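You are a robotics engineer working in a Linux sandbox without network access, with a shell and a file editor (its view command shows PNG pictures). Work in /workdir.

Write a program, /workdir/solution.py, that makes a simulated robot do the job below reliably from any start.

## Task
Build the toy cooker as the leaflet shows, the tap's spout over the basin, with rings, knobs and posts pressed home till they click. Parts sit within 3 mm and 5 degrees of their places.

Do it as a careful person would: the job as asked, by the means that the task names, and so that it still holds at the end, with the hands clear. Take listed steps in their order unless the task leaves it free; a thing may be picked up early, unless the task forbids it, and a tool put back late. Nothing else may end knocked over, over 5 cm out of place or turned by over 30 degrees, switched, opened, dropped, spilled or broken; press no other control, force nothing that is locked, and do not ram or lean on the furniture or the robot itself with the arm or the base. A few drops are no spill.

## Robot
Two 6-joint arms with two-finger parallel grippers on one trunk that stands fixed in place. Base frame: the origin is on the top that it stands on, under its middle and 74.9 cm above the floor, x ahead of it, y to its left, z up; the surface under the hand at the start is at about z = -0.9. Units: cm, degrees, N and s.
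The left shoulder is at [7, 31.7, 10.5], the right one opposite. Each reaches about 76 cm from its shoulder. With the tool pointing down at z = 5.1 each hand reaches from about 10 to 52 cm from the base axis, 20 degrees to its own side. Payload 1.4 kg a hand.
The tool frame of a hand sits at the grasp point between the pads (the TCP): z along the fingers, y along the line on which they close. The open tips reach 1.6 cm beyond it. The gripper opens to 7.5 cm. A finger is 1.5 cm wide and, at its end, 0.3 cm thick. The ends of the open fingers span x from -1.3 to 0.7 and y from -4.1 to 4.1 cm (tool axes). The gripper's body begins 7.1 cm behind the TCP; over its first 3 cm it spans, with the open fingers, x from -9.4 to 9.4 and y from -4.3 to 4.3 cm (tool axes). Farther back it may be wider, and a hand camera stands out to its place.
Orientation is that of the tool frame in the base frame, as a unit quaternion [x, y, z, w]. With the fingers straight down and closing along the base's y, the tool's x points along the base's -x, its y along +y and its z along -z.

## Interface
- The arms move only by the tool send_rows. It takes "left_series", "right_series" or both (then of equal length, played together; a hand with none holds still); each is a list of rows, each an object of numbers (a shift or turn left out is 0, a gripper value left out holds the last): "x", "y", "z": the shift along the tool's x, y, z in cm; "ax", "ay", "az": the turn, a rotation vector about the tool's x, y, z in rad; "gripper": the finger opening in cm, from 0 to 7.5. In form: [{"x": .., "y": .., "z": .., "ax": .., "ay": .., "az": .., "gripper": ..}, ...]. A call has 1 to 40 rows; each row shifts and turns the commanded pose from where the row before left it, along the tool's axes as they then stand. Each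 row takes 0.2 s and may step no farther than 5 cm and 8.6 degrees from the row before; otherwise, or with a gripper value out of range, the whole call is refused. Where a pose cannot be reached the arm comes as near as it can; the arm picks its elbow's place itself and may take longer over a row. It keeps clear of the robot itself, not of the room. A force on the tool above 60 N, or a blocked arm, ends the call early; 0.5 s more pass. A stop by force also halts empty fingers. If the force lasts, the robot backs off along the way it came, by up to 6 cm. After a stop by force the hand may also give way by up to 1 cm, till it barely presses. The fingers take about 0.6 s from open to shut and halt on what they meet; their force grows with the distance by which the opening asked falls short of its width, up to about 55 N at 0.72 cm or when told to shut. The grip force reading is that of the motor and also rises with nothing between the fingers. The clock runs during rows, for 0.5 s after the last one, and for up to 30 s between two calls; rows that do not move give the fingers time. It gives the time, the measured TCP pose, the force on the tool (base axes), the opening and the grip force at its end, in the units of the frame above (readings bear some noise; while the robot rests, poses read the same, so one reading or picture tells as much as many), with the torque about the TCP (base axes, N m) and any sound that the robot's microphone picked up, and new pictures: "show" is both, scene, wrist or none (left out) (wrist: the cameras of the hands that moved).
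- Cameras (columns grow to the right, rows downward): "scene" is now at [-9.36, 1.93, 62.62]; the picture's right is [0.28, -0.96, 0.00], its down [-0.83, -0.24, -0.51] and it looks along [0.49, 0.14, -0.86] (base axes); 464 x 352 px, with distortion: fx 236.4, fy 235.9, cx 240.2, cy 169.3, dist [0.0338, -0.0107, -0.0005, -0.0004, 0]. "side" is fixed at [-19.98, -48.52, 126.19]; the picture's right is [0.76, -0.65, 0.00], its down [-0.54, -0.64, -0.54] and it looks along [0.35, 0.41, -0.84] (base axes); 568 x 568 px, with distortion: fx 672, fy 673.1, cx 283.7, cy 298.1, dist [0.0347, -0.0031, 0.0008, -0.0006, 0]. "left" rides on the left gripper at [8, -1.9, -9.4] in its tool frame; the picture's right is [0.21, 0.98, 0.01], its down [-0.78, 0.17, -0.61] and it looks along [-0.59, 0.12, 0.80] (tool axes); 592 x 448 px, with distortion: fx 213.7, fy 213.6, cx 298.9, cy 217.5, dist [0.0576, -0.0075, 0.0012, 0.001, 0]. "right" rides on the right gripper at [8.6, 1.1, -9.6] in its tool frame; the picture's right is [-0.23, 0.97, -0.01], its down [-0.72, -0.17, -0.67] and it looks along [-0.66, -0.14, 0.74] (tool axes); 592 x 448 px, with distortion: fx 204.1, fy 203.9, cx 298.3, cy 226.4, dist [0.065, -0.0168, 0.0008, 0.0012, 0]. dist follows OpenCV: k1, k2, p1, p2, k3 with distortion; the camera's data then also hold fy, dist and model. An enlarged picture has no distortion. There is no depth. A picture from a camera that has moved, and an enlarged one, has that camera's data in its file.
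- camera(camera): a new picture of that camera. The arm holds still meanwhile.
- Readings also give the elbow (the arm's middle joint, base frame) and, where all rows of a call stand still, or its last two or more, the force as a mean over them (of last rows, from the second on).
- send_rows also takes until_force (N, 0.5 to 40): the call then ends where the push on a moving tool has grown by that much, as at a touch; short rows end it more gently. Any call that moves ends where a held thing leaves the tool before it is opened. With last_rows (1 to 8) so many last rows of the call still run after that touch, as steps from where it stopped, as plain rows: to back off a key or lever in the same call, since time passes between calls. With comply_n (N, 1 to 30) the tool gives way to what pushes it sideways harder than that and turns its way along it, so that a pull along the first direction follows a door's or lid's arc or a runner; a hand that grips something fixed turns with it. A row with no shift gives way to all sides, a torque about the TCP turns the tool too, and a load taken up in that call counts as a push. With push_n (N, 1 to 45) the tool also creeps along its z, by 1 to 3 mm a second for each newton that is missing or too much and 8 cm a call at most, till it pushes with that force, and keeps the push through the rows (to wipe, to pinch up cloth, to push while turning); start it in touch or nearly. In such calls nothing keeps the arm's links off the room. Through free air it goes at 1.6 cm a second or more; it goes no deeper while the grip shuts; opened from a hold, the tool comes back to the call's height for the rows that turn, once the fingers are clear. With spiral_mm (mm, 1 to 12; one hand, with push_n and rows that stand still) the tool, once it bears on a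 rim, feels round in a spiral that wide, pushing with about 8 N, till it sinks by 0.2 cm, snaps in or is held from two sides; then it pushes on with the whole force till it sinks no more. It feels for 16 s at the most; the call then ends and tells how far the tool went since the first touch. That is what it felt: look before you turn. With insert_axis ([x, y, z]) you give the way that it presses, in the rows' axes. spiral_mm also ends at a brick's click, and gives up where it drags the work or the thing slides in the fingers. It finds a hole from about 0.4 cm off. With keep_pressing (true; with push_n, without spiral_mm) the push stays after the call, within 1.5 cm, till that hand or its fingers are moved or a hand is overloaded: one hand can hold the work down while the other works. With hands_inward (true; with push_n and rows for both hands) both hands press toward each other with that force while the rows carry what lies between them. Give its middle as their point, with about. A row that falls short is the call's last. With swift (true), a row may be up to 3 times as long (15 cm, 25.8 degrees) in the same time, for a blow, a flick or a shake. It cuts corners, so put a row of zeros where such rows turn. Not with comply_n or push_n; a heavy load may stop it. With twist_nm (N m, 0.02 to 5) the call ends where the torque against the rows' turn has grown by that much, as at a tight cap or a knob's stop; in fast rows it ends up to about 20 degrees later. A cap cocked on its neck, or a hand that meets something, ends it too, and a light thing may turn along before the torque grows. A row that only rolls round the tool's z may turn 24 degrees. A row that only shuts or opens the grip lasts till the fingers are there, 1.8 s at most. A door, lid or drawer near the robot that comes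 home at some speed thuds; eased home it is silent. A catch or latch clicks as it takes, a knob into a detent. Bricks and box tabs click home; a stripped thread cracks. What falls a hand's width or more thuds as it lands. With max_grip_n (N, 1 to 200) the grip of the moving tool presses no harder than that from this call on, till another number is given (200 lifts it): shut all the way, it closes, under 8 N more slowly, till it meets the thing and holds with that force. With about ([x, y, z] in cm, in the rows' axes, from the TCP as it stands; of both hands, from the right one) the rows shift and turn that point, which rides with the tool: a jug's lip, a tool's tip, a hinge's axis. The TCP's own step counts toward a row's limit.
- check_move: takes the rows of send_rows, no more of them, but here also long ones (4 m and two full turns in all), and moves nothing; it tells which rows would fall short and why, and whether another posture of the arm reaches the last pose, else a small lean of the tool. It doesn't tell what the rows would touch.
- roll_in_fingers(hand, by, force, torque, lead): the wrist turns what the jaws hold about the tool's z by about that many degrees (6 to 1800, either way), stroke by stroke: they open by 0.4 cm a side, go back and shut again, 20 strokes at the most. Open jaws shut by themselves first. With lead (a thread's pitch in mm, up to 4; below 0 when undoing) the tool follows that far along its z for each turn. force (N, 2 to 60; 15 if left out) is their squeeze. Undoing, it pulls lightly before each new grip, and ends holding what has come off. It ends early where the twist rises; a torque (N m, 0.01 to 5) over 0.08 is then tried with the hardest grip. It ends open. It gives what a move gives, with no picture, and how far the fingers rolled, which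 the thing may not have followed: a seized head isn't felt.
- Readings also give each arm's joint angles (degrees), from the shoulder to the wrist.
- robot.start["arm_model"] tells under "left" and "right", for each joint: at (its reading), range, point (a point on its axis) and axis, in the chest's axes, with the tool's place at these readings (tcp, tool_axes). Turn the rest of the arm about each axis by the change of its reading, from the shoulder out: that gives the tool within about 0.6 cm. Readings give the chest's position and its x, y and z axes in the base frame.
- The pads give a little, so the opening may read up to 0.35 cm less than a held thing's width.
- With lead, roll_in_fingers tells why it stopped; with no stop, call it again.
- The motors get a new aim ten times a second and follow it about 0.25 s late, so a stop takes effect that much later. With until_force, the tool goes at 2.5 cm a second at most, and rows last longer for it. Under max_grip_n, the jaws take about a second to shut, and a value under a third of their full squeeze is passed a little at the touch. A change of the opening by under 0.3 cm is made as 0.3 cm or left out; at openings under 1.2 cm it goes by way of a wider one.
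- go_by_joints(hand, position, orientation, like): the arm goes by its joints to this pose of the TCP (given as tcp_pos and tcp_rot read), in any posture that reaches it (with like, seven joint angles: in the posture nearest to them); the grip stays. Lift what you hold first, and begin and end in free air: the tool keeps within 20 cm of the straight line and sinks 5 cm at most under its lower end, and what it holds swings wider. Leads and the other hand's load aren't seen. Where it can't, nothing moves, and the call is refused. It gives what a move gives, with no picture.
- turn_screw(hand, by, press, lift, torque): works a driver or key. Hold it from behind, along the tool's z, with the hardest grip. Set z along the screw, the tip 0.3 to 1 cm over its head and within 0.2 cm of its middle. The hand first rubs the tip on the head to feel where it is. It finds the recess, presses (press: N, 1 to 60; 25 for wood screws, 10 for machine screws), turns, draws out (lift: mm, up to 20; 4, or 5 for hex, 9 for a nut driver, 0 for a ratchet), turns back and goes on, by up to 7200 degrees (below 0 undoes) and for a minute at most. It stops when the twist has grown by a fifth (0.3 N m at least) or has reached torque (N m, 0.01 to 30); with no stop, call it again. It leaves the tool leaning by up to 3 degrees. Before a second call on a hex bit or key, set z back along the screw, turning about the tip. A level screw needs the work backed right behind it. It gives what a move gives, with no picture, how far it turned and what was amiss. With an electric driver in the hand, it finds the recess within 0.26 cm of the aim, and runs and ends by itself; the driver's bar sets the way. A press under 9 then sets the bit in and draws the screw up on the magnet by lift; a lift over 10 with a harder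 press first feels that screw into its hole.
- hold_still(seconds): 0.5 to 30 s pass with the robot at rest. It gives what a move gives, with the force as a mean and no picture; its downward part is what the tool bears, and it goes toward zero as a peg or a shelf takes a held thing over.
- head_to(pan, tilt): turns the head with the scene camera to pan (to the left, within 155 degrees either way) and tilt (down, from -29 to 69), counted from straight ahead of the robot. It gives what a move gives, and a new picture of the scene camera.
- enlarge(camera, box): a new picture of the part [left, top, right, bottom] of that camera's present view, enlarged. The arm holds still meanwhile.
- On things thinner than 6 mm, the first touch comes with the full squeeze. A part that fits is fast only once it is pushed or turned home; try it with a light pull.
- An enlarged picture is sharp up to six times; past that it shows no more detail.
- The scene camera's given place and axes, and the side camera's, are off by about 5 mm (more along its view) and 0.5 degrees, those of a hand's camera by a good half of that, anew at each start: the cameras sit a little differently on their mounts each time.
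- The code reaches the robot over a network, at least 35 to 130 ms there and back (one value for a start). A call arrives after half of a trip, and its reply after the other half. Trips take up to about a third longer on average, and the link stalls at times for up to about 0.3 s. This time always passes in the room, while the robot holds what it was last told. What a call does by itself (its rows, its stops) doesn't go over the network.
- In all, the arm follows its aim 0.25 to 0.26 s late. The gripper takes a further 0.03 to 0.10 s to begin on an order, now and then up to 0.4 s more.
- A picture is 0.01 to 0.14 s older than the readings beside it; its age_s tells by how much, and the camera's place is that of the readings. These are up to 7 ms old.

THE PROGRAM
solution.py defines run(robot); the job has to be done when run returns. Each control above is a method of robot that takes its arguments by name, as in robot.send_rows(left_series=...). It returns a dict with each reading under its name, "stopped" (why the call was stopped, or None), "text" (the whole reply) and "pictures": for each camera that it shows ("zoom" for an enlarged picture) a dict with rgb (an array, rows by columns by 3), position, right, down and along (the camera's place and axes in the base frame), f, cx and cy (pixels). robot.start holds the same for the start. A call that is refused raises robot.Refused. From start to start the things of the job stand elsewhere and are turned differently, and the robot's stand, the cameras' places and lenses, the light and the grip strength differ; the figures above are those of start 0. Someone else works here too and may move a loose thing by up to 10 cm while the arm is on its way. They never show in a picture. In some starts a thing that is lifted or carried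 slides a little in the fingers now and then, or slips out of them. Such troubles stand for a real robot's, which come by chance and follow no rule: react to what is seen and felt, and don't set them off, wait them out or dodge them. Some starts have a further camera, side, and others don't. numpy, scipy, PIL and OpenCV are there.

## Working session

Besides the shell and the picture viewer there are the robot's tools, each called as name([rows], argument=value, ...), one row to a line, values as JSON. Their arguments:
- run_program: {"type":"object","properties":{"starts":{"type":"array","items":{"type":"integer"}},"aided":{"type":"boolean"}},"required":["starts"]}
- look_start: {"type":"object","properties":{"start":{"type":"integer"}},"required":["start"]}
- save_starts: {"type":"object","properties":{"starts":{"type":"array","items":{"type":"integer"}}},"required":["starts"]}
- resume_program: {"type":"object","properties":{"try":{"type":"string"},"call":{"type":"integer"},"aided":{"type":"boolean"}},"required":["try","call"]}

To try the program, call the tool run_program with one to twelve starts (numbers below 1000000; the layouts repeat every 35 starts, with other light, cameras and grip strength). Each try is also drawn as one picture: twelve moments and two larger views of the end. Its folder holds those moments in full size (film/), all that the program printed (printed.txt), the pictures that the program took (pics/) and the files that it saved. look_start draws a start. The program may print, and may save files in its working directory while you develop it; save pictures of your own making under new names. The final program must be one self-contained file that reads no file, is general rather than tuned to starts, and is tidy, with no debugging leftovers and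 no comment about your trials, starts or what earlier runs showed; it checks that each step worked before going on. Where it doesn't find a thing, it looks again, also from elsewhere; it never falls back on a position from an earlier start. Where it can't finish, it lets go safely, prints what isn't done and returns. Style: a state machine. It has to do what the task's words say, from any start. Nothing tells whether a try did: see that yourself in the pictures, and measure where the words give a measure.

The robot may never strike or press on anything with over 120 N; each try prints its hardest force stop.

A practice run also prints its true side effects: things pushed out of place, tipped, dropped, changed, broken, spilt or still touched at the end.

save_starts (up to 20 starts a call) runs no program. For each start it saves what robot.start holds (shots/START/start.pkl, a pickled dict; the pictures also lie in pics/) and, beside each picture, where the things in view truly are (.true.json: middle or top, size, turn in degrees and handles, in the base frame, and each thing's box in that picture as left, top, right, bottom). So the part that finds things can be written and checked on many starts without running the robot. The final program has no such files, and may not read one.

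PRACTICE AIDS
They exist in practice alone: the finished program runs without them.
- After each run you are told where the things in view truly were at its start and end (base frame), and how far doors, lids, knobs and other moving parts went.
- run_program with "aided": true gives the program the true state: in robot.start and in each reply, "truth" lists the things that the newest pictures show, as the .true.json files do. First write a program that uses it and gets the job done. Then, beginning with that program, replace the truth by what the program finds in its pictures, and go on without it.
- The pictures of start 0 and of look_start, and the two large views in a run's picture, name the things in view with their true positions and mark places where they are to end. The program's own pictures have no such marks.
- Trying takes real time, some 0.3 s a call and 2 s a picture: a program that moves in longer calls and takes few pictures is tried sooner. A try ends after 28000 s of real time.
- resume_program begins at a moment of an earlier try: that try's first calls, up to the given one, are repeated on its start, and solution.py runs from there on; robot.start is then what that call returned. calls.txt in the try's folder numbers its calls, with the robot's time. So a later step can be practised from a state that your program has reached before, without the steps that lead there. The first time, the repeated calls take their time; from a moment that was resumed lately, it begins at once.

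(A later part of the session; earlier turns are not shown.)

```bash
cd /workdir && wc -l src/* && ls runs && cat runs/012_start12/notes.txt | tail -80
```

```text
  199 src/a_base.py
  297 src/b_parts.py
  274 src/c_vision.py
  259 src/d_arm.py
  315 src/e_plan.py
  213 src/f_survey.py
  143 src/g_hands.py
  121 src/z_job.py
 1821 total
003_start0
004_start0
005_start0
006_start12
006_start2
006_start22
006_start25
006_start3
006_start5
007_start0
007_start15
007_start19
007_start7
008_start12
008_start5
009_start0
009_start1
009_start12
010_start12
011_start28
011_start5
012_start12
[60 20] right [ 0.12  1.02 -0.18  2.73  1.45 -0.47] [ 0.09 -0.19  0.15] [ 0.05 -0.34  0.13 -0.31 -1.7   0.  ] [0.09 0.   0.   0.   0.02 0.04]
[60 20] chi [0. 0. 0. 0. 0. 1. 2. 2. 1. 0. 2. 1. 1. 2. 1. 2. 4. 1. 1. 0. 1.] L 26.634548229470116 0.01228158719282435
[60 20] == SURVEY
[66 23] plank [array([ 38.42, -46.43,   0.75])]
[67 24] ring [array([ 14.16, -52.98,   0.66])]
[68 24] ring [array([ 22.18, -35.25,   0.69])]
[69 24] red knob [array([ 20.07, -43.13,   0.95])]
[70 24] red knob [array([ 15.74, -22.47,   0.98])]
[71 25] blue knob [array([ 43.08, -11.13,   1.  ])]
[72 25] basin [array([ 31.2 , -30.69,   1.21])]
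[76 29] tap [array([15.13, 23.74,  0.83])]
[76 29] == CHOOSE
[76 29] CHOSE basin 1.1 right 1 home tilt 8
[76 29] == TAKE
[81 30] locate basin q 0.52 c 0.93 [ 0.3  -0.14 -0.32  0.    0.    0.  ]
[83 30] locate basin q 0.54 c 0.93 [ 0.04 -0.01 -0.01  0.    0.    0.  ]
[86 30] at grasp [ 0.06 -0.02  0.07  0.21  0.05 -0.1 ]
[87 30] width 5.37 5.52420259574195 [ 0.07 -0.01  0.07  0.21  0.05 -0.02]
[89 30] == PLACE
[96 30] measure q 0.85 0.48 n 170 193 blk [-0.    0.    0.02  0.   -0.08 -0.04] part [ 0.08  0.07 -0.08  0.4  -0.39 -0.01]
[101 31] measure q 0.65 0.45 n 179 195 blk [-0.04  0.03 -0.02  0.03 -0.01  0.03] part [ 0.07  0.16 -0.15  0.88 -0.48  0.05]
[106 31]   enter -0.1 [ 0.01 -0.03  0.24 -0.17  0.17  0.07] [0.0, 0.6, -0.2]
[107 31]   enter 0.1 [-0.04  0.03 -0.35  0.04  0.18  0.05] [1.4, 1.5, 0.5]
[108 31]   enter 0.4 [ 0.15  0.03 -0.57  0.04 -0.18  0.06] [2.5, 3.4, 0.8]
[109 31]   push 2 [ 0.28  0.02  0.9   0.07 -0.59  0.07] [1.0, 0.7, -0.1] 0
[109 31]   pushed [ 0.28  0.02  0.9   0.07 -0.59  0.07] [1.0, 0.7, -0.1] 0
[114 32] measure q 0.73 0.48 n 158 186 blk [-0.02 -0.    0.05  0.03 -0.   -0.04] part [ 0.07 -0.02  0.29  0.07  1.08 -0.04]
[114 32] SEATED basin [ 0.03 -0.05  0.24  0.84  0.68  0.  ]
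[116 32] == CHOOSE
[116 33] CHOSE tap 7.4 left 4 socket tilt 66
[116 33] == TAKE
[121 33] locate tap q 0.49 c 0.95 [ 0.01  0.31 -0.39  0.    0.    0.37]
[124 34] locate tap q 0.57 c 0.95 [ 0.07 -0.06 -0.12 -0.   -0.    0.52]
[125 34] at grasp [-0.02  0.01 -0.05 -0.15 -0.14  0.11]
[126 34] width 4.19 4.3700388391315785 [ 0.06  0.09  0.04  0.1  -0.01 -0.17]
[128 34] == PLACE
[134 34] measure q 0.75 0.68 n 349 220 blk [ 0.11  0.08 -0.05 -0.12  0.16  0.21] part [ 0.13  0.07 -0.01  0.14 -0.35  0.25]
[139 35] measure q 0.75 0.63 n 315 222 blk [ 0.01  0.   -0.02  0.08  0.09 -0.03] part [ 0.13 -0.01  0.01 -0.04 -0.11 -0.1 ]
[144 35]   enter -0.1 [-0.01  0.04  0.13  0.28  0.16 -0.03] [0.5, 1.1, 0.1]
[145 35]   enter 0.1 [ 0.1  -0.22  0.09 -0.59 -0.34  0.11] [0.3, 0.1, 0.5]
[146 35]   enter 0.4 [ 0.1  -0.21  0.07 -0.75 -0.52  0.13] [0.2, 0.3, 1.3]
[147 35]   enter 0.8 [ 0.21 -0.29  0.08 -1.01 -0.98  0.08] [-0.9, -1.0, 2.2]
[148 35]   enter 1.3 [ 0.4  -0.43  0.06 -1.55 -1.64  0.31] [-0.3, 1.3, 3.5]
[153 36] measure q 0.77 0.67 n 317 222 blk [ 0.   -0.02  0.01 -0.03 -0.05 -0.04] part [ 0.02  0.01 -0.05  0.    0.25 -0.11]
[158 36]   enter -0.1 [ 0.07 -0.17  0.26 -0.29 -0.17 -0.11] [0.8, -0.5, -0.1]
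[159 36]   enter 0.1 [ 0.07 -0.11  0.07 -0.35 -0.28 -0.15] [-0.4, -0.1, 0.7]
[160 36]   enter 0.4 [ 0.06 -0.04  0.05 -0.36 -0.3   0.31] [1.3, -0.4, 1.6]
[161 36]   enter 0.8 [ 0.17 -0.07  0.04 -0.68 -0.76  0.47] [-0.1, 0.5, 2.5]
[162 36]   enter 1.3 [ 0.39 -0.22  0.01 -1.24 -1.54  0.91] [-0.9, -0.2, 3.4]
[167 36] measure q 0.79 0.67 n 318 220 blk [-0.04 -0.01 -0.01 -0.02  0.04  0.07] part [-0.02 -0.02  0.03  0.01 -0.   -0.13]
[172 36]   enter -0.1 [-0.01 -0.05  0.09 -0.09 -0.23 -0.01] [-0.7, 1.6, -2.5]
[173 36]   enter 0.1 [-0.03 -0.02  0.09 -0.15 -0.17  0.1 ] [0.5, 2.0, -1.9]
[174 36]   enter 0.4 [ 0.02 -0.08  0.08 -0.37 -0.35  0.1 ] [0.0, 0.2, 1.9]
[175 36]   enter 0.8 [ 0.19 -0.22  0.09 -0.85 -0.93  0.25] [0.5, 0.2, 1.9]
[176 36]   enter 1.3 [ 0.35 -0.41  0.05 -1.43 -1.5   0.36] [0.9, -1.6, 3.1]
[181 37] measure q 0.77 0.65 n 318 222 blk [ 0.06  0.03  0.02  0.    0.01 -0.  ] part [ 0.03  0.01  0.02  0.   -0.11  0.04]
[186 37]   enter -0.1 [ 0.07 -0.01  0.08  0.17  0.04  0.11] [-0.2, -1.5, 1.3]
[187 37]   enter 0.1 [ 0.1  -0.11  0.1  -0.13 -0.1   0.33] [-0.3, 0.1, 0.0]
[188 37]   enter 0.4 [ 0.18 -0.25  0.08 -0.93 -0.84  0.02] [-0.4, 0.0, 1.3]
[189 37]   enter 0.8 [ 0.26 -0.31  0.06 -1.26 -1.15  0.21] [0.6, -0.8, 2.4]
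[190 37]   enter 1.3 [ 0.48 -0.44  0.02 -2.04 -2.09  0.32] [0.0, -0.1, 3.3]
[195 37] measure q 0.77 0.66 n 316 224 blk [-0.09 -0.05 -0.02  0.04  0.03 -0.15] part [0.   0.01 0.01 0.06 0.16 0.  ]
[200 37]   enter -0.1 [0.01 0.04 0.21 0.03 0.01 0.  ] [-0.4, 0.0, -0.6]
[201 37]   enter 0.1 [ 0.05 -0.1   0.15 -0.15 -0.03 -0.14] [0.1, 0.0, 0.8]
[202 37]   enter 0.4 [ 0.15 -0.13  0.1  -0.62 -0.6   0.18] [0.3, 0.2, 1.5]
[203 37]   enter 0.8 [ 0.31 -0.21  0.08 -1.01 -1.24  0.31] [0.6, 0.4, 3.4]
[204 37]   enter 1.3 [ 0.51 -0.36  0.07 -1.77 -2.02  0.46] [-1.8, -1.6, 3.8]
[209 38] measure q 0.77 0.68 n 317 222 blk [ 0.03  0.01  0.02 -0.07 -0.05  0.09] part [-0.01  0.01 -0.02  0.1  -0.    0.01]
[214 38]   enter -0.1 [ 0.04  0.13  0.19  0.19 -0.2   0.07] [0.1, -1.3, -0.3]
[215 38]   enter 0.1 [ 0.08  0.06  0.15  0.19 -0.19  0.16] [-0.9, 0.0, -0.2]
[216 38]   enter 0.4 [ 0.08  0.01  0.1  -0.06 -0.07  0.12] [-1.7, 1.0, 1.8]
[217 38]   enter 0.8 [ 0.2  -0.24  0.07 -0.78 -0.44  0.1 ] [-0.3, -0.3, 1.1]
[218 38]   enter 1.3 [ 0.42 -0.43  0.04 -1.68 -1.24  0.38] [-1.3, -0.8, 4.1]
[223 39] measure q 0.77 0.66 n 315 220 blk [-0.03  0.   -0.    0.01  0.02 -0.04] part [-0.    0.   -0.01 -0.06 -0.09 -0.07]
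[228 39]   enter -0.1 [ 0.02 -0.13  0.06 -0.34 -0.11 -0.24] [0.1, 0.2, 0.7]
[229 39]   enter 0.1 [ 0.03 -0.11  0.04 -0.31 -0.09  0.02] [0.0, 0.1, 1.4]
[230 39]   enter 0.4 [ 0.08 -0.16  0.02 -0.64 -0.23  0.29] [-0.9, 1.7, 1.5]
[231 39]   enter 0.8 [ 0.21 -0.14  0.03 -0.64 -0.67  0.62] [-0.2, 0.3, 2.1]
[232 39]   enter 1.3 [ 0.41 -0.32 -0.02 -1.29 -1.28  0.98] [0.0, 0.8, 3.3]
[232 39] TROUBLE the tap does not go in
```

```bash
cd /workdir && cat src/a_base.py src/b_parts.py
```

```text
"""Builds the toy cooker of the leaflet with two arms, guided by the head and hand cameras.

Lengths are in cm and angles in radians; a pose is a 4 x 4 matrix in the base frame.
"""
import itertools
from collections import Counter, namedtuple
from enum import Enum

import cv2
import numpy as np
from scipy import ndimage
from scipy.optimize import least_squares
from scipy.spatial import ConvexHull
from scipy.spatial.transform import Rotation

DEG = np.pi / 180
X, Y, Z = 0, 1, 2
RANDOM = np.random.default_rng(0)


class Trouble(Exception):
    """A step did not work out; the state machine decides how to go on."""


# ---------------------------------------------------------------- poses

def twist(v):
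    """The poses that shift by v[..., :3] and turn by the rotation vectors v[..., 3:]."""
    v = np.asarray(v, float)
    out = np.zeros(v.shape[:-1] + (4, 4))
    out[..., :3, :3] = Rotation.from_rotvec(v[..., 3:].reshape(-1, 3)).as_matrix().reshape(v.shape[:-1] + (3, 3))
    out[..., :3, 3], out[..., 3, 3] = v[..., :3], 1
    return out


def untwist(pose):
    turns = Rotation.from_matrix(pose[..., :3, :3].reshape(-1, 3, 3)).as_rotvec()
    return np.concatenate([pose[..., :3, 3], turns.reshape(pose.shape[:-2] + (3,))], -1)


def shift(x=0.0, y=0.0, z=0.0):
    out = np.tile(np.eye(4), np.broadcast(x, y, z).shape + (1, 1))
    out[..., 0, 3], out[..., 1, 3], out[..., 2, 3] = x, y, z
    return out


def turn(axis, angle):
    i, j = (axis + 1) % 3, (axis + 2) % 3
    out = np.tile(np.eye(4), np.shape(angle) + (1, 1))
    out[..., i, i] = out[..., j, j] = np.cos(angle)
    out[..., j, i] = np.sin(angle)
    out[..., i, j] = -out[..., j, i]
    return out


def inverse(pose):
    out = np.array(pose)
    out[..., :3, :3] = np.swapaxes(pose[..., :3, :3], -1, -2)
    out[..., :3, 3:] = -out[..., :3, :3] @ pose[..., :3, 3:]
    return out


def spin(pose, vectors):
    return vectors @ np.swapaxes(pose[..., :3, :3], -1, -2)


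def carry(pose, points):
    return spin(pose, points) + pose[..., None, :3, 3]


def length(v):
    return np.sqrt(np.einsum("...i,...i", v, v))


def unit(v):
    return v / (length(v)[..., None] + 1e-12)


def heading(pose):
    return np.arctan2(pose[..., 1, 0], pose[..., 0, 0])


def gap(a, b):
    """The distance and the angle between two poses."""
    v = untwist(inverse(a) @ b)
    return length(v[..., :3]), length(v[..., 3:])


def blend(a, b, shares):
    """The poses at these shares of the straight way from a to b."""
    return a @ twist(np.multiply.outer(shares, untwist(inverse(a) @ b)))


def ramp(value, low, high):
    return np.clip((value - low) / (high - low), 0, 1)


def grid(*axes):
    return np.array(list(itertools.product(*axes)), float)


CUBE = grid((-1, 1), (-1, 1), (-1, 1))


# ---------------------------------------------------------------- the robot's build

ARM_BASES = {"left": (6.0, 30.0, 10.5), "right": (6.0, -30.0, 10.5)}
SHOULDER_OUT, UPPER_ARM, FOREARM, WRIST_LINK = 2.0, 26.4, (24.5, 6.0), 7.4
WRIST_TO_TOOL = turn(Y, np.pi / 2) @ shift(4.4, 0, 16.63)
JOINT_AXES = (Z, Y, Y, Y, Z, X)
JOINT_LOW = np.array([-148, -88, 2, -88, -88, -118]) * DEG
JOINT_HIGH = np.array([148, 118, 175, 88, 88, 118]) * DEG
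STIFFNESS = np.array([80.0, 80.0, 80.0, 10.0, 10.0, 10.0])        # N m per radian
SAG = np.array([0.0, 0.04, 0.08, 0.3, 0.9, 0.0]) * DEG            # bending that the readings miss, per N m
BACKLASH = np.array([0.1, 0.0, 0.0, 0.0, 0.02, 0.04]) * DEG
STOWED = np.array([0, -45, 110, -25, 0, 0]) * DEG
FINGER_TIP, WIDEST = 1.6, 7.5
POINTING_DOWN = turn(Y, np.pi)
NECK, NECK_TO_EYE = (-16.0, 0.0, 69.4), shift(9.37, 0, 2.51) @ turn(Y, np.pi / 2) @ turn(Z, -np.pi / 2)


def links(base, q):
    """The frames of the six joints, and that of the tool, at the joint angles q[..., 6]."""
    steps = (base, shift(SHOULDER_OUT), shift(z=UPPER_ARM) @ turn(Y, -np.pi / 2),
             shift(FOREARM[0], 0, FOREARM[1]), shift(WRIST_LINK), np.eye(4))
    frames = [np.eye(4)]
    for i, (step, axis) in enumerate(zip(steps, JOINT_AXES)):
        frames.append(frames[-1] @ step @ turn(axis, q[..., i]))
    return frames[1:] + [frames[-1] @ WRIST_TO_TOOL]


def tool_at(base, q):
    return links(base, q)[-1]


def joints_for(base, tool):
    """The joint angles for tool poses; nan where the arm is too short."""
    wrist = inverse(base) @ tool @ inverse(WRIST_TO_TOOL)
    place = wrist[..., :3, 3]
    swing = np.arctan2(place[..., 1], place[..., 0])
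    axes = turn(Z, -swing) @ wrist
    pitch = np.arctan2(-axes[..., 2, 0], axes[..., 0, 0])
    out = np.hypot(place[..., 0], place[..., 1]) - SHOULDER_OUT - WRIST_LINK * np.cos(pitch)
    up = place[..., 2] + WRIST_LINK * np.sin(pitch)
    forearm = np.hypot(*FOREARM)
    cosine = (out ** 2 + up ** 2 - UPPER_ARM ** 2 - forearm ** 2) / (2 * UPPER_ARM * forearm)
    bend = np.arccos(np.where(abs(cosine) <= 1, cosine, np.nan))
    shoulder = np.arctan2(out, up) - np.arctan2(forearm * np.sin(bend), UPPER_ARM + forearm * cosine)
    elbow = bend + np.arctan2(FOREARM[1], FOREARM[0])
    nod = (pitch - shoulder - elbow + 1.5 * np.pi) % (2 * np.pi) - np.pi
    return np.stack([swing, shoulder, elbow, nod, np.arcsin(np.clip(axes[..., 1, 0], -1, 1)),
                     np.arctan2(-axes[..., 1, 2], axes[..., 1, 1])], -1)


def joint_torques(frames, point, force):
    """What a force (N) at a point does about each joint (N m)."""
    return np.stack([(np.cross(point - f[..., :3, 3], force) * f[..., :3, axis]).sum(-1) / 100
                     for f, axis in zip(frames, JOINT_AXES)], -1)


def own_weight(q):
    """The torques of the arm's weight about its joints."""
    frames, total = links(np.eye(4), q), 0
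    for link, middle, weight in ((1, (0, 0, 13.2), 11.8), (2, (12.2, 0, 3), 9.8), (3, (3.5, 0, 0), 8.3),
                                 (5, (7, 0, 0), 8.8)):
        point = carry(frames[link], np.array([middle], float))[..., 0, :]
        total = total + joint_torques(frames, point, (0, 0, -weight)) * (np.arange(6) <= link)
    return total


def hand_balls(camera):
    """Balls (x, y, z, radius, jaw) in the tool frame that cover the shut gripper and its camera."""
    balls = []
    for z, back, thick in ((1.45, -0.8, 0.3), (0.8, -1.4, 0.56), (0, -2.2, 0.85), (-1.1, -3.2, 1.25),
                           (-2.4, -4.4, 1.7), (-3.9, -5.9, 2.2), (-5.9, -9.7, 2.5)):
        r = thick / 2
        for x in np.linspace(0.7 - r, back + r, 2 + int(-back / 2.5)):
            balls += [(x, jaw * r, z, r, jaw) for jaw in (-1, 1)]
    balls += [(x, y, -7.9, 1.7, 0) for x in (-8.4, -5.7, -3, -0.4) for y in (-3.3, -1.1, 1.1, 3.3)]
    balls += [(-4.4, 0, z, 3.6, 0) for z in (-11, -15)]
    balls += [(camera[0] + 0.6, camera[1], camera[2] - 1.0, 1.9, 0)]
    balls += [(x, camera[1] * x / 8, -11.7, 1.3, 0) for x in (0.5, 3, 5.5)]
    return np.array(balls)


def hand_hulls(opening):
    """The corners of convex bodies in the tool frame that cover the fingers and their rail, with a little to spare."""
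    finger = np.array([(1, -0.15, 1.9), (1, 0.5, 1.9), (-1.3, -0.15, 1.9), (-1.3, 0.5, 1.9), (1, -0.15, -7),
                       (1, 2.9, -7), (1, 2.9, -4.5), (-9.6, -0.15, -7), (-9.6, 2.9, -7), (-9.6, -0.15, -5.5)])
    return [(finger + (0, opening / 2, 0)) * (1, jaw, 1) for jaw in (-1, 1)] + [(-4.3, 0, -8) + CUBE * (5.3, 4.7, 2)]


LINK_BALLS = {3: np.array([(7.4, 0, 0, 4.3), (7.4, 0, 6, 4.5)]),
              2: np.array([(x, 0, 6, 4.3) for x in (24.5, 18, 12, 6, 0)]),
              1: np.array([(0, 0, z, 5.0) for z in (26.4, 21, 15, 9)])}
ROBOT_BOXES = ([((6, y, 0), (4.5, 10.5, 2.2)) for y in (-30, 30)] + [((6, y, 7), (5, 5, 7)) for y in (-30, 30)]
               + [((0, 0, 0), (5, 5, 3.5)), ((0, 0, 5), (3, 3, 5)), ((-12, 0, 62), (8, 9, 8))]
               + [((-0.38 * (z - 8), 0, z), (3.5, 2.5, 5)) for z in (14, 24, 34, 44, 52)])
MAST_BALLS = np.array([(-0.38 * (z - 8), 0, z, 2.6) for z in range(8, 50, 2)])


# ---------------------------------------------------------------- the parts

BLOCK = dict(long=27.0, wide=17.0, high=6.1, basin=2.44, tap=1.2, post_long=2.46, post_wide=1.86)
BASIN = dict(high=2.6, rim=2.8, inner=2.15, body=2.38, sunk=2.2)
TAP = dict(tenon=1.14, sunk=1.5, collar=1.8, neck=0.6, column=0.7, high=4.9, arm=4.0, out=3.33, pipe=0.4,
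           nozzle=2.7, bend=0.7)
RING = dict(high=1.5, radius=2.7, first=0.65, pitch=0.35)
KNOB = dict(high=2.0, radius=1.4, dot=0.5, fillet=0.3)
POST = dict(long=2.4, wide=1.8, shoulder=12.9, high=14.3, pin=0.55, groove=0.75, sunk=2.4)
BOARD = dict(long=22.1, thick=0.6, high=10.4)
PLANK = dict(long=27.0, wide=4.0, high=1.6, hole=0.62)
REST = dict(long=25.0, wide=9.0, high=2.2, floor=0.6, post_x=8.5, post_y=-2.2, board_y=2.4)
LEAFLET = dict(long=42.0, deep=19.3, high=26.5)

# The leaflet's steps in their order: the kind of part, and its place from the middle of the block's top.
STEPS = (("basin", (7.0, -0.6, -BASIN["sunk"])),
         ("tap", (7.0, 4.0, 0)),
         ("ring", (-8.8, 0.3, 0)), ("ring", (-2.0, 0.3, 0)),
         ("red knob", (-8.8, -6.0, 0)), ("red knob", (-2.0, -6.0, 0)), ("blue knob", (7.0, -6.0, 0)),
         ("post", (-11.8, 6.9, -POST["sunk"])), ("post", (11.8, 6.9, -POST["sunk"])),
         ("board", (0, 6.9, 0)),
         ("plank", (0, 6.9, POST["shoulder"] - POST["sunk"])))


class Kind:
    """What all parts of one kind share: the outline that cameras see, the bulk, and the ways to hold them.

    The methods take the lengths of the nominal toy and store them multiplied by its scale.
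    """

    def __init__(self, name, colour, scale, folds=1, entry=0.0, drop=0.0, clicks=False, squeeze=200):
        self.name, self.colour, self.scale, self.clicks = name, colour, scale, clicks
        self.entry = entry * scale                      # how far the part goes in from the first touch
        self.drop = drop * scale                        # how far above its seat it may be let go
        self.squeeze = squeeze                          # the hardest grip that it gets, in N
        self.round = folds > 4
        self.twins = turn(Z, np.arange(folds) * 2 * np.pi / folds)
        self.marks, self.tubes, self.boxes, self.solids = [], [], [], []
        self.grasps, self.widths, self.costs, self.lies = [], [], [], []
        self.skirt = np.zeros((0, 3))                   # points beside a large thing that do not have its colour

    def line(self, a, b, count):
        a, b = np.array(a) * self.scale, np.array(b) * self.scale
        self.marks += [(a + (b - a) * (i + 1) / (count + 1), unit(b - a)) for i in range(count)]

    def rectangle(self, x, y, z, long, wide, step):
        for k in (-0.5, 0.5):
            self.line((x - long / 2, y + k * wide, z), (x + long / 2, y + k * wide, z), int(long / step))
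            self.line((x + k * long, y - wide / 2, z), (x + k * long, y + wide / 2, z), int(wide / step))

    def circle(self, x, y, z, radius, count):
        for a in np.arange(count) * 2 * np.pi / count:
            c, s = np.cos(a), np.sin(a)
            self.marks.append((np.array([x + radius * c, y + radius * s, z]) * self.scale, np.array([-s, c, 0])))

    def tube(self, a, b, radius, count):
        self.tubes.append((np.array(a) * self.scale, np.array(b) * self.scale, radius * self.scale, count))

    def bulk(self, x, y, low, high, long, wide, sides=4):
        """An upright prism, with that many sides, that hides things and must not be run into."""
        middle, half = np.array([[x, y, (low + high) / 2], [long / 2, wide / 2, (high - low) / 2]]) * self.scale
        self.boxes.append((middle, half))
        self.solids.append(prism(middle, half, sides))

    def cuboid(self, low, high, long, wide, step):
        self.bulk(0, 0, low, high, long, wide)
        for z in (low, high):
            self.rectangle(0, 0, z, long, wide, step)
        for x, y in grid((-long / 2, long / 2), (-wide / 2, wide / 2)):
            self.line((x, y, low), (x, y, high), int((high - low) / step))

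    def cylinder(self, low, high, radius, count):
        self.bulk(0, 0, low, high, 2 * radius, 2 * radius, 12)
        self.tube((0, 0, low), (0, 0, high), radius, count)

    def grasp(self, point, swing, tilt, beyond, width, cost, lie=np.eye(4)):
        """A grasp from above whose fingertips reach that far beyond the point, tilted about the closing line."""
        self.grasps.append(shift(*np.array(point) * self.scale) @ inverse(lie) @ turn(Z, swing * DEG)
                           @ turn(Y, -tilt * DEG) @ POINTING_DOWN @ shift(z=beyond - FINGER_TIP))
        self.widths.append(width * self.scale)
        self.costs.append(cost)

    def finish(self, *lies):
        """Takes the turns in which the part can lie on a table, the usual one first."""
        self.points, self.directions = (np.array(v) for v in zip(*self.marks))
        self.grasps, self.widths, self.costs = np.array(self.grasps), np.array(self.widths), np.array(self.costs)
        self.corners = np.vstack([middle + half * CUBE for middle, half in self.boxes])
        self.middle = (self.corners.min(0) + self.corners.max(0)) / 2
        self.radius = length(self.corners - self.middle).max()
        for lie in lies:
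            lowest = carry(lie, self.outline(self.middle + 99 * lie[0, :3])[0] - self.middle)[:, 2].min()
            self.lies.append(shift(z=-lowest) @ lie @ shift(*-self.middle))
        balls = []
        for middle, half in self.boxes:
            r = np.clip(half.min(), 0.6, 1.4)
            spans = [np.linspace(-h, h, int(np.ceil(h / r * 0.8)) + 1) for h in np.maximum(half - 0.8 * r, 0)]
            balls += [(*(middle + p), r) for p in grid(*spans)]
        self.balls = np.array(balls)
        low, high = self.corners.min(0), self.corners.max(0)
        cloud = low + (high - low) * (np.arange(1500)[:, None] * (0.8192, 0.6710, 0.5497) % 1)
        self.skin = cloud[hidden(cloud, cloud + 1e-3, self.solids, 0.08)][:60]      # points that lie within the part
        return self

    def outline(self, eye):
        """The points and directions of the edges, with the flanks of round bodies as seen from that point."""
        points, directions = [self.points], [self.directions]
        for a, b, radius, count in self.tubes:
            axis = unit(b - a)
            toward = eye - a - axis * ((eye - a) @ axis)
            near = radius / max(length(toward), radius)
            along = a + np.outer(np.arange(1, count + 1) / (count + 1), b - a) + radius * near * unit(toward)
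            aside = radius * np.sqrt(1 - near ** 2) * np.cross(axis, unit(toward))
            points += [along + aside, along - aside]
            directions.append(np.tile(axis, (2 * count, 1)))
        return np.vstack(points), np.vstack(directions)

    def nearest_twin(self, pose, to):
        """Of the poses in which the part looks the same as in this one, the nearest to another."""
        if self.round:
            between = inverse(pose) @ to
            return pose @ turn(Z, np.arctan2(between[1, 0] - between[0, 1], between[0, 0] + between[1, 1]))
        twins = pose @ self.twins
        return twins[gap(twins, to)[1].argmin()]


def prism(middle, half, sides=4):
    """The planes (normal and offset, negative inside) of an upright prism."""
    angles = np.arange(sides) * 2 * np.pi / sides
    normals = np.vstack([np.c_[np.cos(angles), np.sin(angles), 0 * angles], [[0, 0, 1], [0, 0, -1]]])
    reach = length(normals * half) * np.where(normals[:, 2] == 0, 1 if sides == 4 else np.cos(np.pi / sides), 1)
    return np.c_[normals, -reach - normals @ middle]


UPRIGHT, ON_ITS_SIDE, UPSIDE_DOWN = np.eye(4), turn(Y, np.pi / 2), turn(Y, np.pi)


def make_block(scale):
    d, kind = BLOCK, Kind("block", "wood", scale)
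    kind.cuboid(-d["high"], 0, d["long"], d["wide"], 0.8)
    for name, (x, y, _) in STEPS:
        if name == "basin":
            kind.circle(x, y, 0, d["basin"], 32)
        elif name == "tap":
            kind.rectangle(x, y, 0, d["tap"], d["tap"], 0.29)
        elif name == "post":
            kind.rectangle(x, y, 0, d["post_long"], d["post_wide"], 0.35)
        elif name == "ring" or "knob" in name:
            radius, high = (0.7, 0.95) if name == "ring" else (0.5, 1.25)
            kind.circle(x, y, high, radius - 0.15, 8)
            kind.tube((x, y, 0), (x, y, high - 0.15), radius, 3)
            kind.bulk(x, y, 0, high - 0.15, 2 * radius, 2 * radius, 8)
    x, y, _ = STEPS[0][1]
    for toward, wall, cost in ((0, d["long"] / 2 - x, 0), (-90, d["wide"] / 2 + y, 1.5)):
        width = wall - 0.8 * d["basin"]                 # one finger in the basin's hole, the other outside
        for swing, tilt in grid((toward + 90, toward - 90), (0, 12, 24, 36, -12)):
            tips = np.array([x, y, -1.5]) + carry(turn(Z, toward * DEG), np.array([[wall - width / 2, 0, 0]]))[0]
            tips += (0.022 * tilt - 0.6) * turn(Z, swing * DEG)[:3, 0]
            kind.grasp(tips, swing, tilt, 0, width, cost + (tilt / 25) ** 2)
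    return kind.finish(UPRIGHT)


def add_round_grasps(kind, low, high, radius):
    for tilt in (0, 8, 16, 24, 32, 40, 46, -10, -20, -30, -36):
        tip = low + (0.3 + 0.7 * abs(np.sin(tilt * DEG))) / kind.scale
        kind.grasp((0, 0, tip), 0, tilt, 0, 2 * radius, (tilt / 25) ** 2)
    for tilt in (55, 70, 90, 110, 125, 135, 150, 180, -45, -55, -70, -90, -110, -125, -135, -150):
        kind.grasp((0, 0, high / 2), 0, tilt, 0.4, 2 * radius, 4)


def make_basin(scale):
    d, kind = BASIN, Kind("basin", "grey", scale, 24, BASIN["sunk"], 1.0, squeeze=20)
    kind.cylinder(0, d["sunk"], d["body"], 4)
    kind.cylinder(d["sunk"], d["high"], d["rim"], 1)
    for z, radius in ((0, d["body"]), (d["sunk"], d["rim"]), (d["high"], d["rim"]), (d["high"], d["inner"])):
        kind.circle(0, 0, z, radius, 36)
    add_round_grasps(kind, 1.2, d["high"], d["rim"])
    return kind.finish(UPRIGHT, UPSIDE_DOWN)


def make_ring(scale):
    d, kind = RING, Kind("ring", "striped", scale, 24, 0.95, clicks=True)
    kind.cylinder(0, d["high"], d["radius"], 3)
    for z in (0, d["high"]):
        kind.circle(0, 0, z, d["radius"], 32)
    for i in range(6):
        kind.circle(0, 0, d["high"], d["first"] + i * d["pitch"], 8 + 3 * i)
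    add_round_grasps(kind, 0, d["high"], d["radius"])
    return kind.finish(UPRIGHT, UPSIDE_DOWN)


def make_knob(scale, colour):
    d, kind = KNOB, Kind(colour + " knob", colour, scale, 24, 1.25, clicks=True)
    kind.cylinder(0, d["high"] - d["fillet"], d["radius"], 5)
    kind.bulk(0, 0, d["high"] - d["fillet"], d["high"], *[2 * (d["radius"] - d["fillet"])] * 2, 8)
    kind.circle(0, 0, 0, d["radius"], 28)
    kind.circle(0, 0, d["high"] - 0.3 * d["fillet"], d["radius"] - 0.3 * d["fillet"], 24)
    kind.circle(0, 0, d["high"], d["dot"], 16)
    add_round_grasps(kind, 0.1, d["high"], d["radius"])
    return kind.finish(UPRIGHT, ON_ITS_SIDE, UPSIDE_DOWN)


def make_tap(scale):
    """The origin lies under the collar, and the spout points along -y."""
    d, kind = TAP, Kind("tap", "metal", scale, 1, TAP["sunk"], 0.3)
    kind.cuboid(-d["sunk"], 0, d["tenon"], d["tenon"], 0.28)
    kind.cuboid(0, d["neck"], d["collar"], d["collar"], 0.35)
    kind.cylinder(d["neck"], d["high"], d["column"], 14)
    kind.circle(0, 0, d["high"], d["column"] - 0.05, 14)
    bend = [(0, d["bend"] * (1 - np.sin(a)) - d["out"], d["arm"] - d["bend"] * (1 - np.cos(a)))
            for a in np.arange(0, 91, 30) * DEG]
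    pipe = [(0, -d["column"], d["arm"]), *bend, (0, -d["out"], d["nozzle"])]
    for a, b, count in zip(pipe, pipe[1:], (8, 1, 1, 1, 3)):
        kind.tube(a, b, d["pipe"], count)
    kind.circle(0, -d["out"], d["nozzle"], d["pipe"], 8)
    kind.bulk(0, -d["out"] / 2, d["arm"] - 0.3, d["arm"] + 0.3, 0.55, d["out"] - 0.3)
    kind.bulk(0, -d["out"], d["nozzle"], d["arm"] - 0.3, 2 * d["pipe"], 2 * d["pipe"], 8)
    span, sides = d["column"] + d["out"] + d["pipe"], (turn(Y, 93 * DEG), turn(Y, -93 * DEG))
    for lie, flip in itertools.product(sides, (0, 180)):
        downhill = lie[2, 0] * (1 if flip else -1)

        def add(point, swing, tilt, width, cost):
            beyond = (0.75 * scale - 0.25 - 0.7 * abs(np.sin(tilt * DEG))) / np.cos(tilt * DEG)
            kind.grasp(point, swing + flip, tilt, beyond, width, cost, lie)

        for tilt in (0, 15, -15) + ((25, 31, 36, 41, 45, -28) if downhill < 0 else (-22, -27, -32, -37, 30)):
            add((0, d["column"] - span / 2, 2.9), 0, tilt, span, 1.0)
        for tilt in (0, 20, 38, -20):
            add((0, 0, -0.7), 0, tilt, d["collar"], 2.0)
            add((0, 0.2 - d["out"], 3.55), 90, tilt, d["arm"] + d["pipe"] - d["nozzle"], 2.5)
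    for swing, tilt in grid((90, -90), (0, 12, 24, 36, 46, -12, -24, -36)):
        kind.grasp((0, 0, 3.2), swing, tilt, 0.8, 2 * d["column"], (tilt / 30) ** 2)
    return kind.finish(*sides, turn(X, 52 * DEG))


def make_post(scale):
    d, kind = POST, Kind("post", "wood", scale, 2, POST["sunk"], clicks=True)
    kind.cuboid(0, d["shoulder"], d["long"], d["wide"], 0.55)
    for x, y in grid((-d["long"] / 2, d["long"] / 2), (-d["groove"] / 2, d["groove"] / 2)):
        kind.line((x, y, 0), (x, y, d["shoulder"]), 12)
    kind.cylinder(d["shoulder"], d["high"] - 0.15, d["pin"], 3)
    kind.circle(0, 0, d["high"], d["pin"] - 0.15, 10)
    for swing, tilt, z in grid((0, 90), (0, 10, 20, 30, 40, 48, 56, 66, -20, -35, -45, -55), (11.3, 9.3, 7)):
        kind.grasp((0, 0, z), swing, tilt, 1.3 if abs(tilt) < 42 else 0.4, d["long"] if swing else d["wide"],
                   (tilt / 35) ** 2 + swing / 120 + (0.4 if z > 11 else 0))
    return kind.finish(turn(X, np.pi / 2), ON_ITS_SIDE)


def make_board(scale):
    d, kind = BOARD, Kind("board", "teal", scale, 2, POST["shoulder"] - POST["sunk"], 1.5)
    kind.cuboid(0, d["high"], d["long"], d["thick"], 0.55)
    for x, tilt, deep in grid((-7.5, -5, -2.5, 0, 2.5, 5), (20, 27, 34, 41, 48, 55, 62, -25, -35), (1.0, 2.0, 3.0)):
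        kind.grasp((x, 0, d["high"] - deep), 0, tilt, 1.2, d["thick"], (tilt / 45) ** 2 + (x / 6) ** 2 + 0.6 / deep)
    return kind.finish(turn(X, np.pi / 2))


def make_plank(scale):
    d, kind = PLANK, Kind("plank", "red", scale, 2, POST["high"] - POST["shoulder"])
    kind.cuboid(0, d["high"], d["long"], d["wide"], 0.5)
    for name, (x, _, _) in STEPS:
        if name == "post":
            kind.circle(x, 0, d["high"], d["hole"], 14)
    for x, tilt in grid((-7, -3.5, 0, 3.5), (0, 10, 17, 24, 31, 38, 45, -15, -25, -34)):
        tip = (0.3 + 0.7 * abs(np.sin(tilt * DEG))) / scale
        kind.grasp((x, 0, tip), 0, tilt, 0, d["wide"], (tilt / 30) ** 2 + (x / 4) ** 2)
    return kind.finish(UPRIGHT)


def make_rest(scale):
    d, kind = REST, Kind("rest", "grey", scale)
    kind.cuboid(0, d["high"], d["long"], d["wide"], 0.7)
    kind.rectangle(0, d["post_y"], d["high"], 1.25, 1.25, 0.3)
    return kind.finish(UPRIGHT)


def make_leaflet(scale):
    """A card folded to a roof whose ridge runs along x; the printed side faces -y."""
    d, kind = LEAFLET, Kind("leaflet", "grey", scale)
    for x, z in grid((-0.5, 0.5), (0, 1)):
        foot, ridge = (x * d["long"], -d["deep"] / 2, 0), (x * d["long"], 0, d["high"])
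        kind.line(foot, ridge, 12)
        kind.line((0, *(ridge if z else foot)[1:]), ridge if z else foot, 16)
    for low in np.arange(8) / 8:
        kind.bulk(0, 0, low * d["high"], (low + 1 / 8) * d["high"], d["long"], (1 - low) * d["deep"])
    kind.finish(UPRIGHT)
    face = scale * np.array([[d["long"], 0, 0], [0, d["deep"] / 2, d["high"]], [0, -d["deep"] / 2, 0]])
    kind.skin = grid(np.linspace(-0.46, 0.46, 10), (0.04, 0.15, 0.3, 0.5), [1]) @ face
    kind.skirt = np.vstack([grid(np.linspace(-0.5, 0.5, 10), [-0.07], [1]), grid((-0.55, 0.55), (0.03, 0.15, 0.3), [1])]) @ face
    kind.solids = []
    return kind


def make_kinds(scale):
    kinds = [make(scale) for make in (make_block, make_rest, make_basin, make_tap, make_ring, make_post,
                                      make_board, make_plank)]
    return {kind.name: kind for kind in kinds + [make_knob(scale, "red"), make_knob(scale, "blue")]}
```

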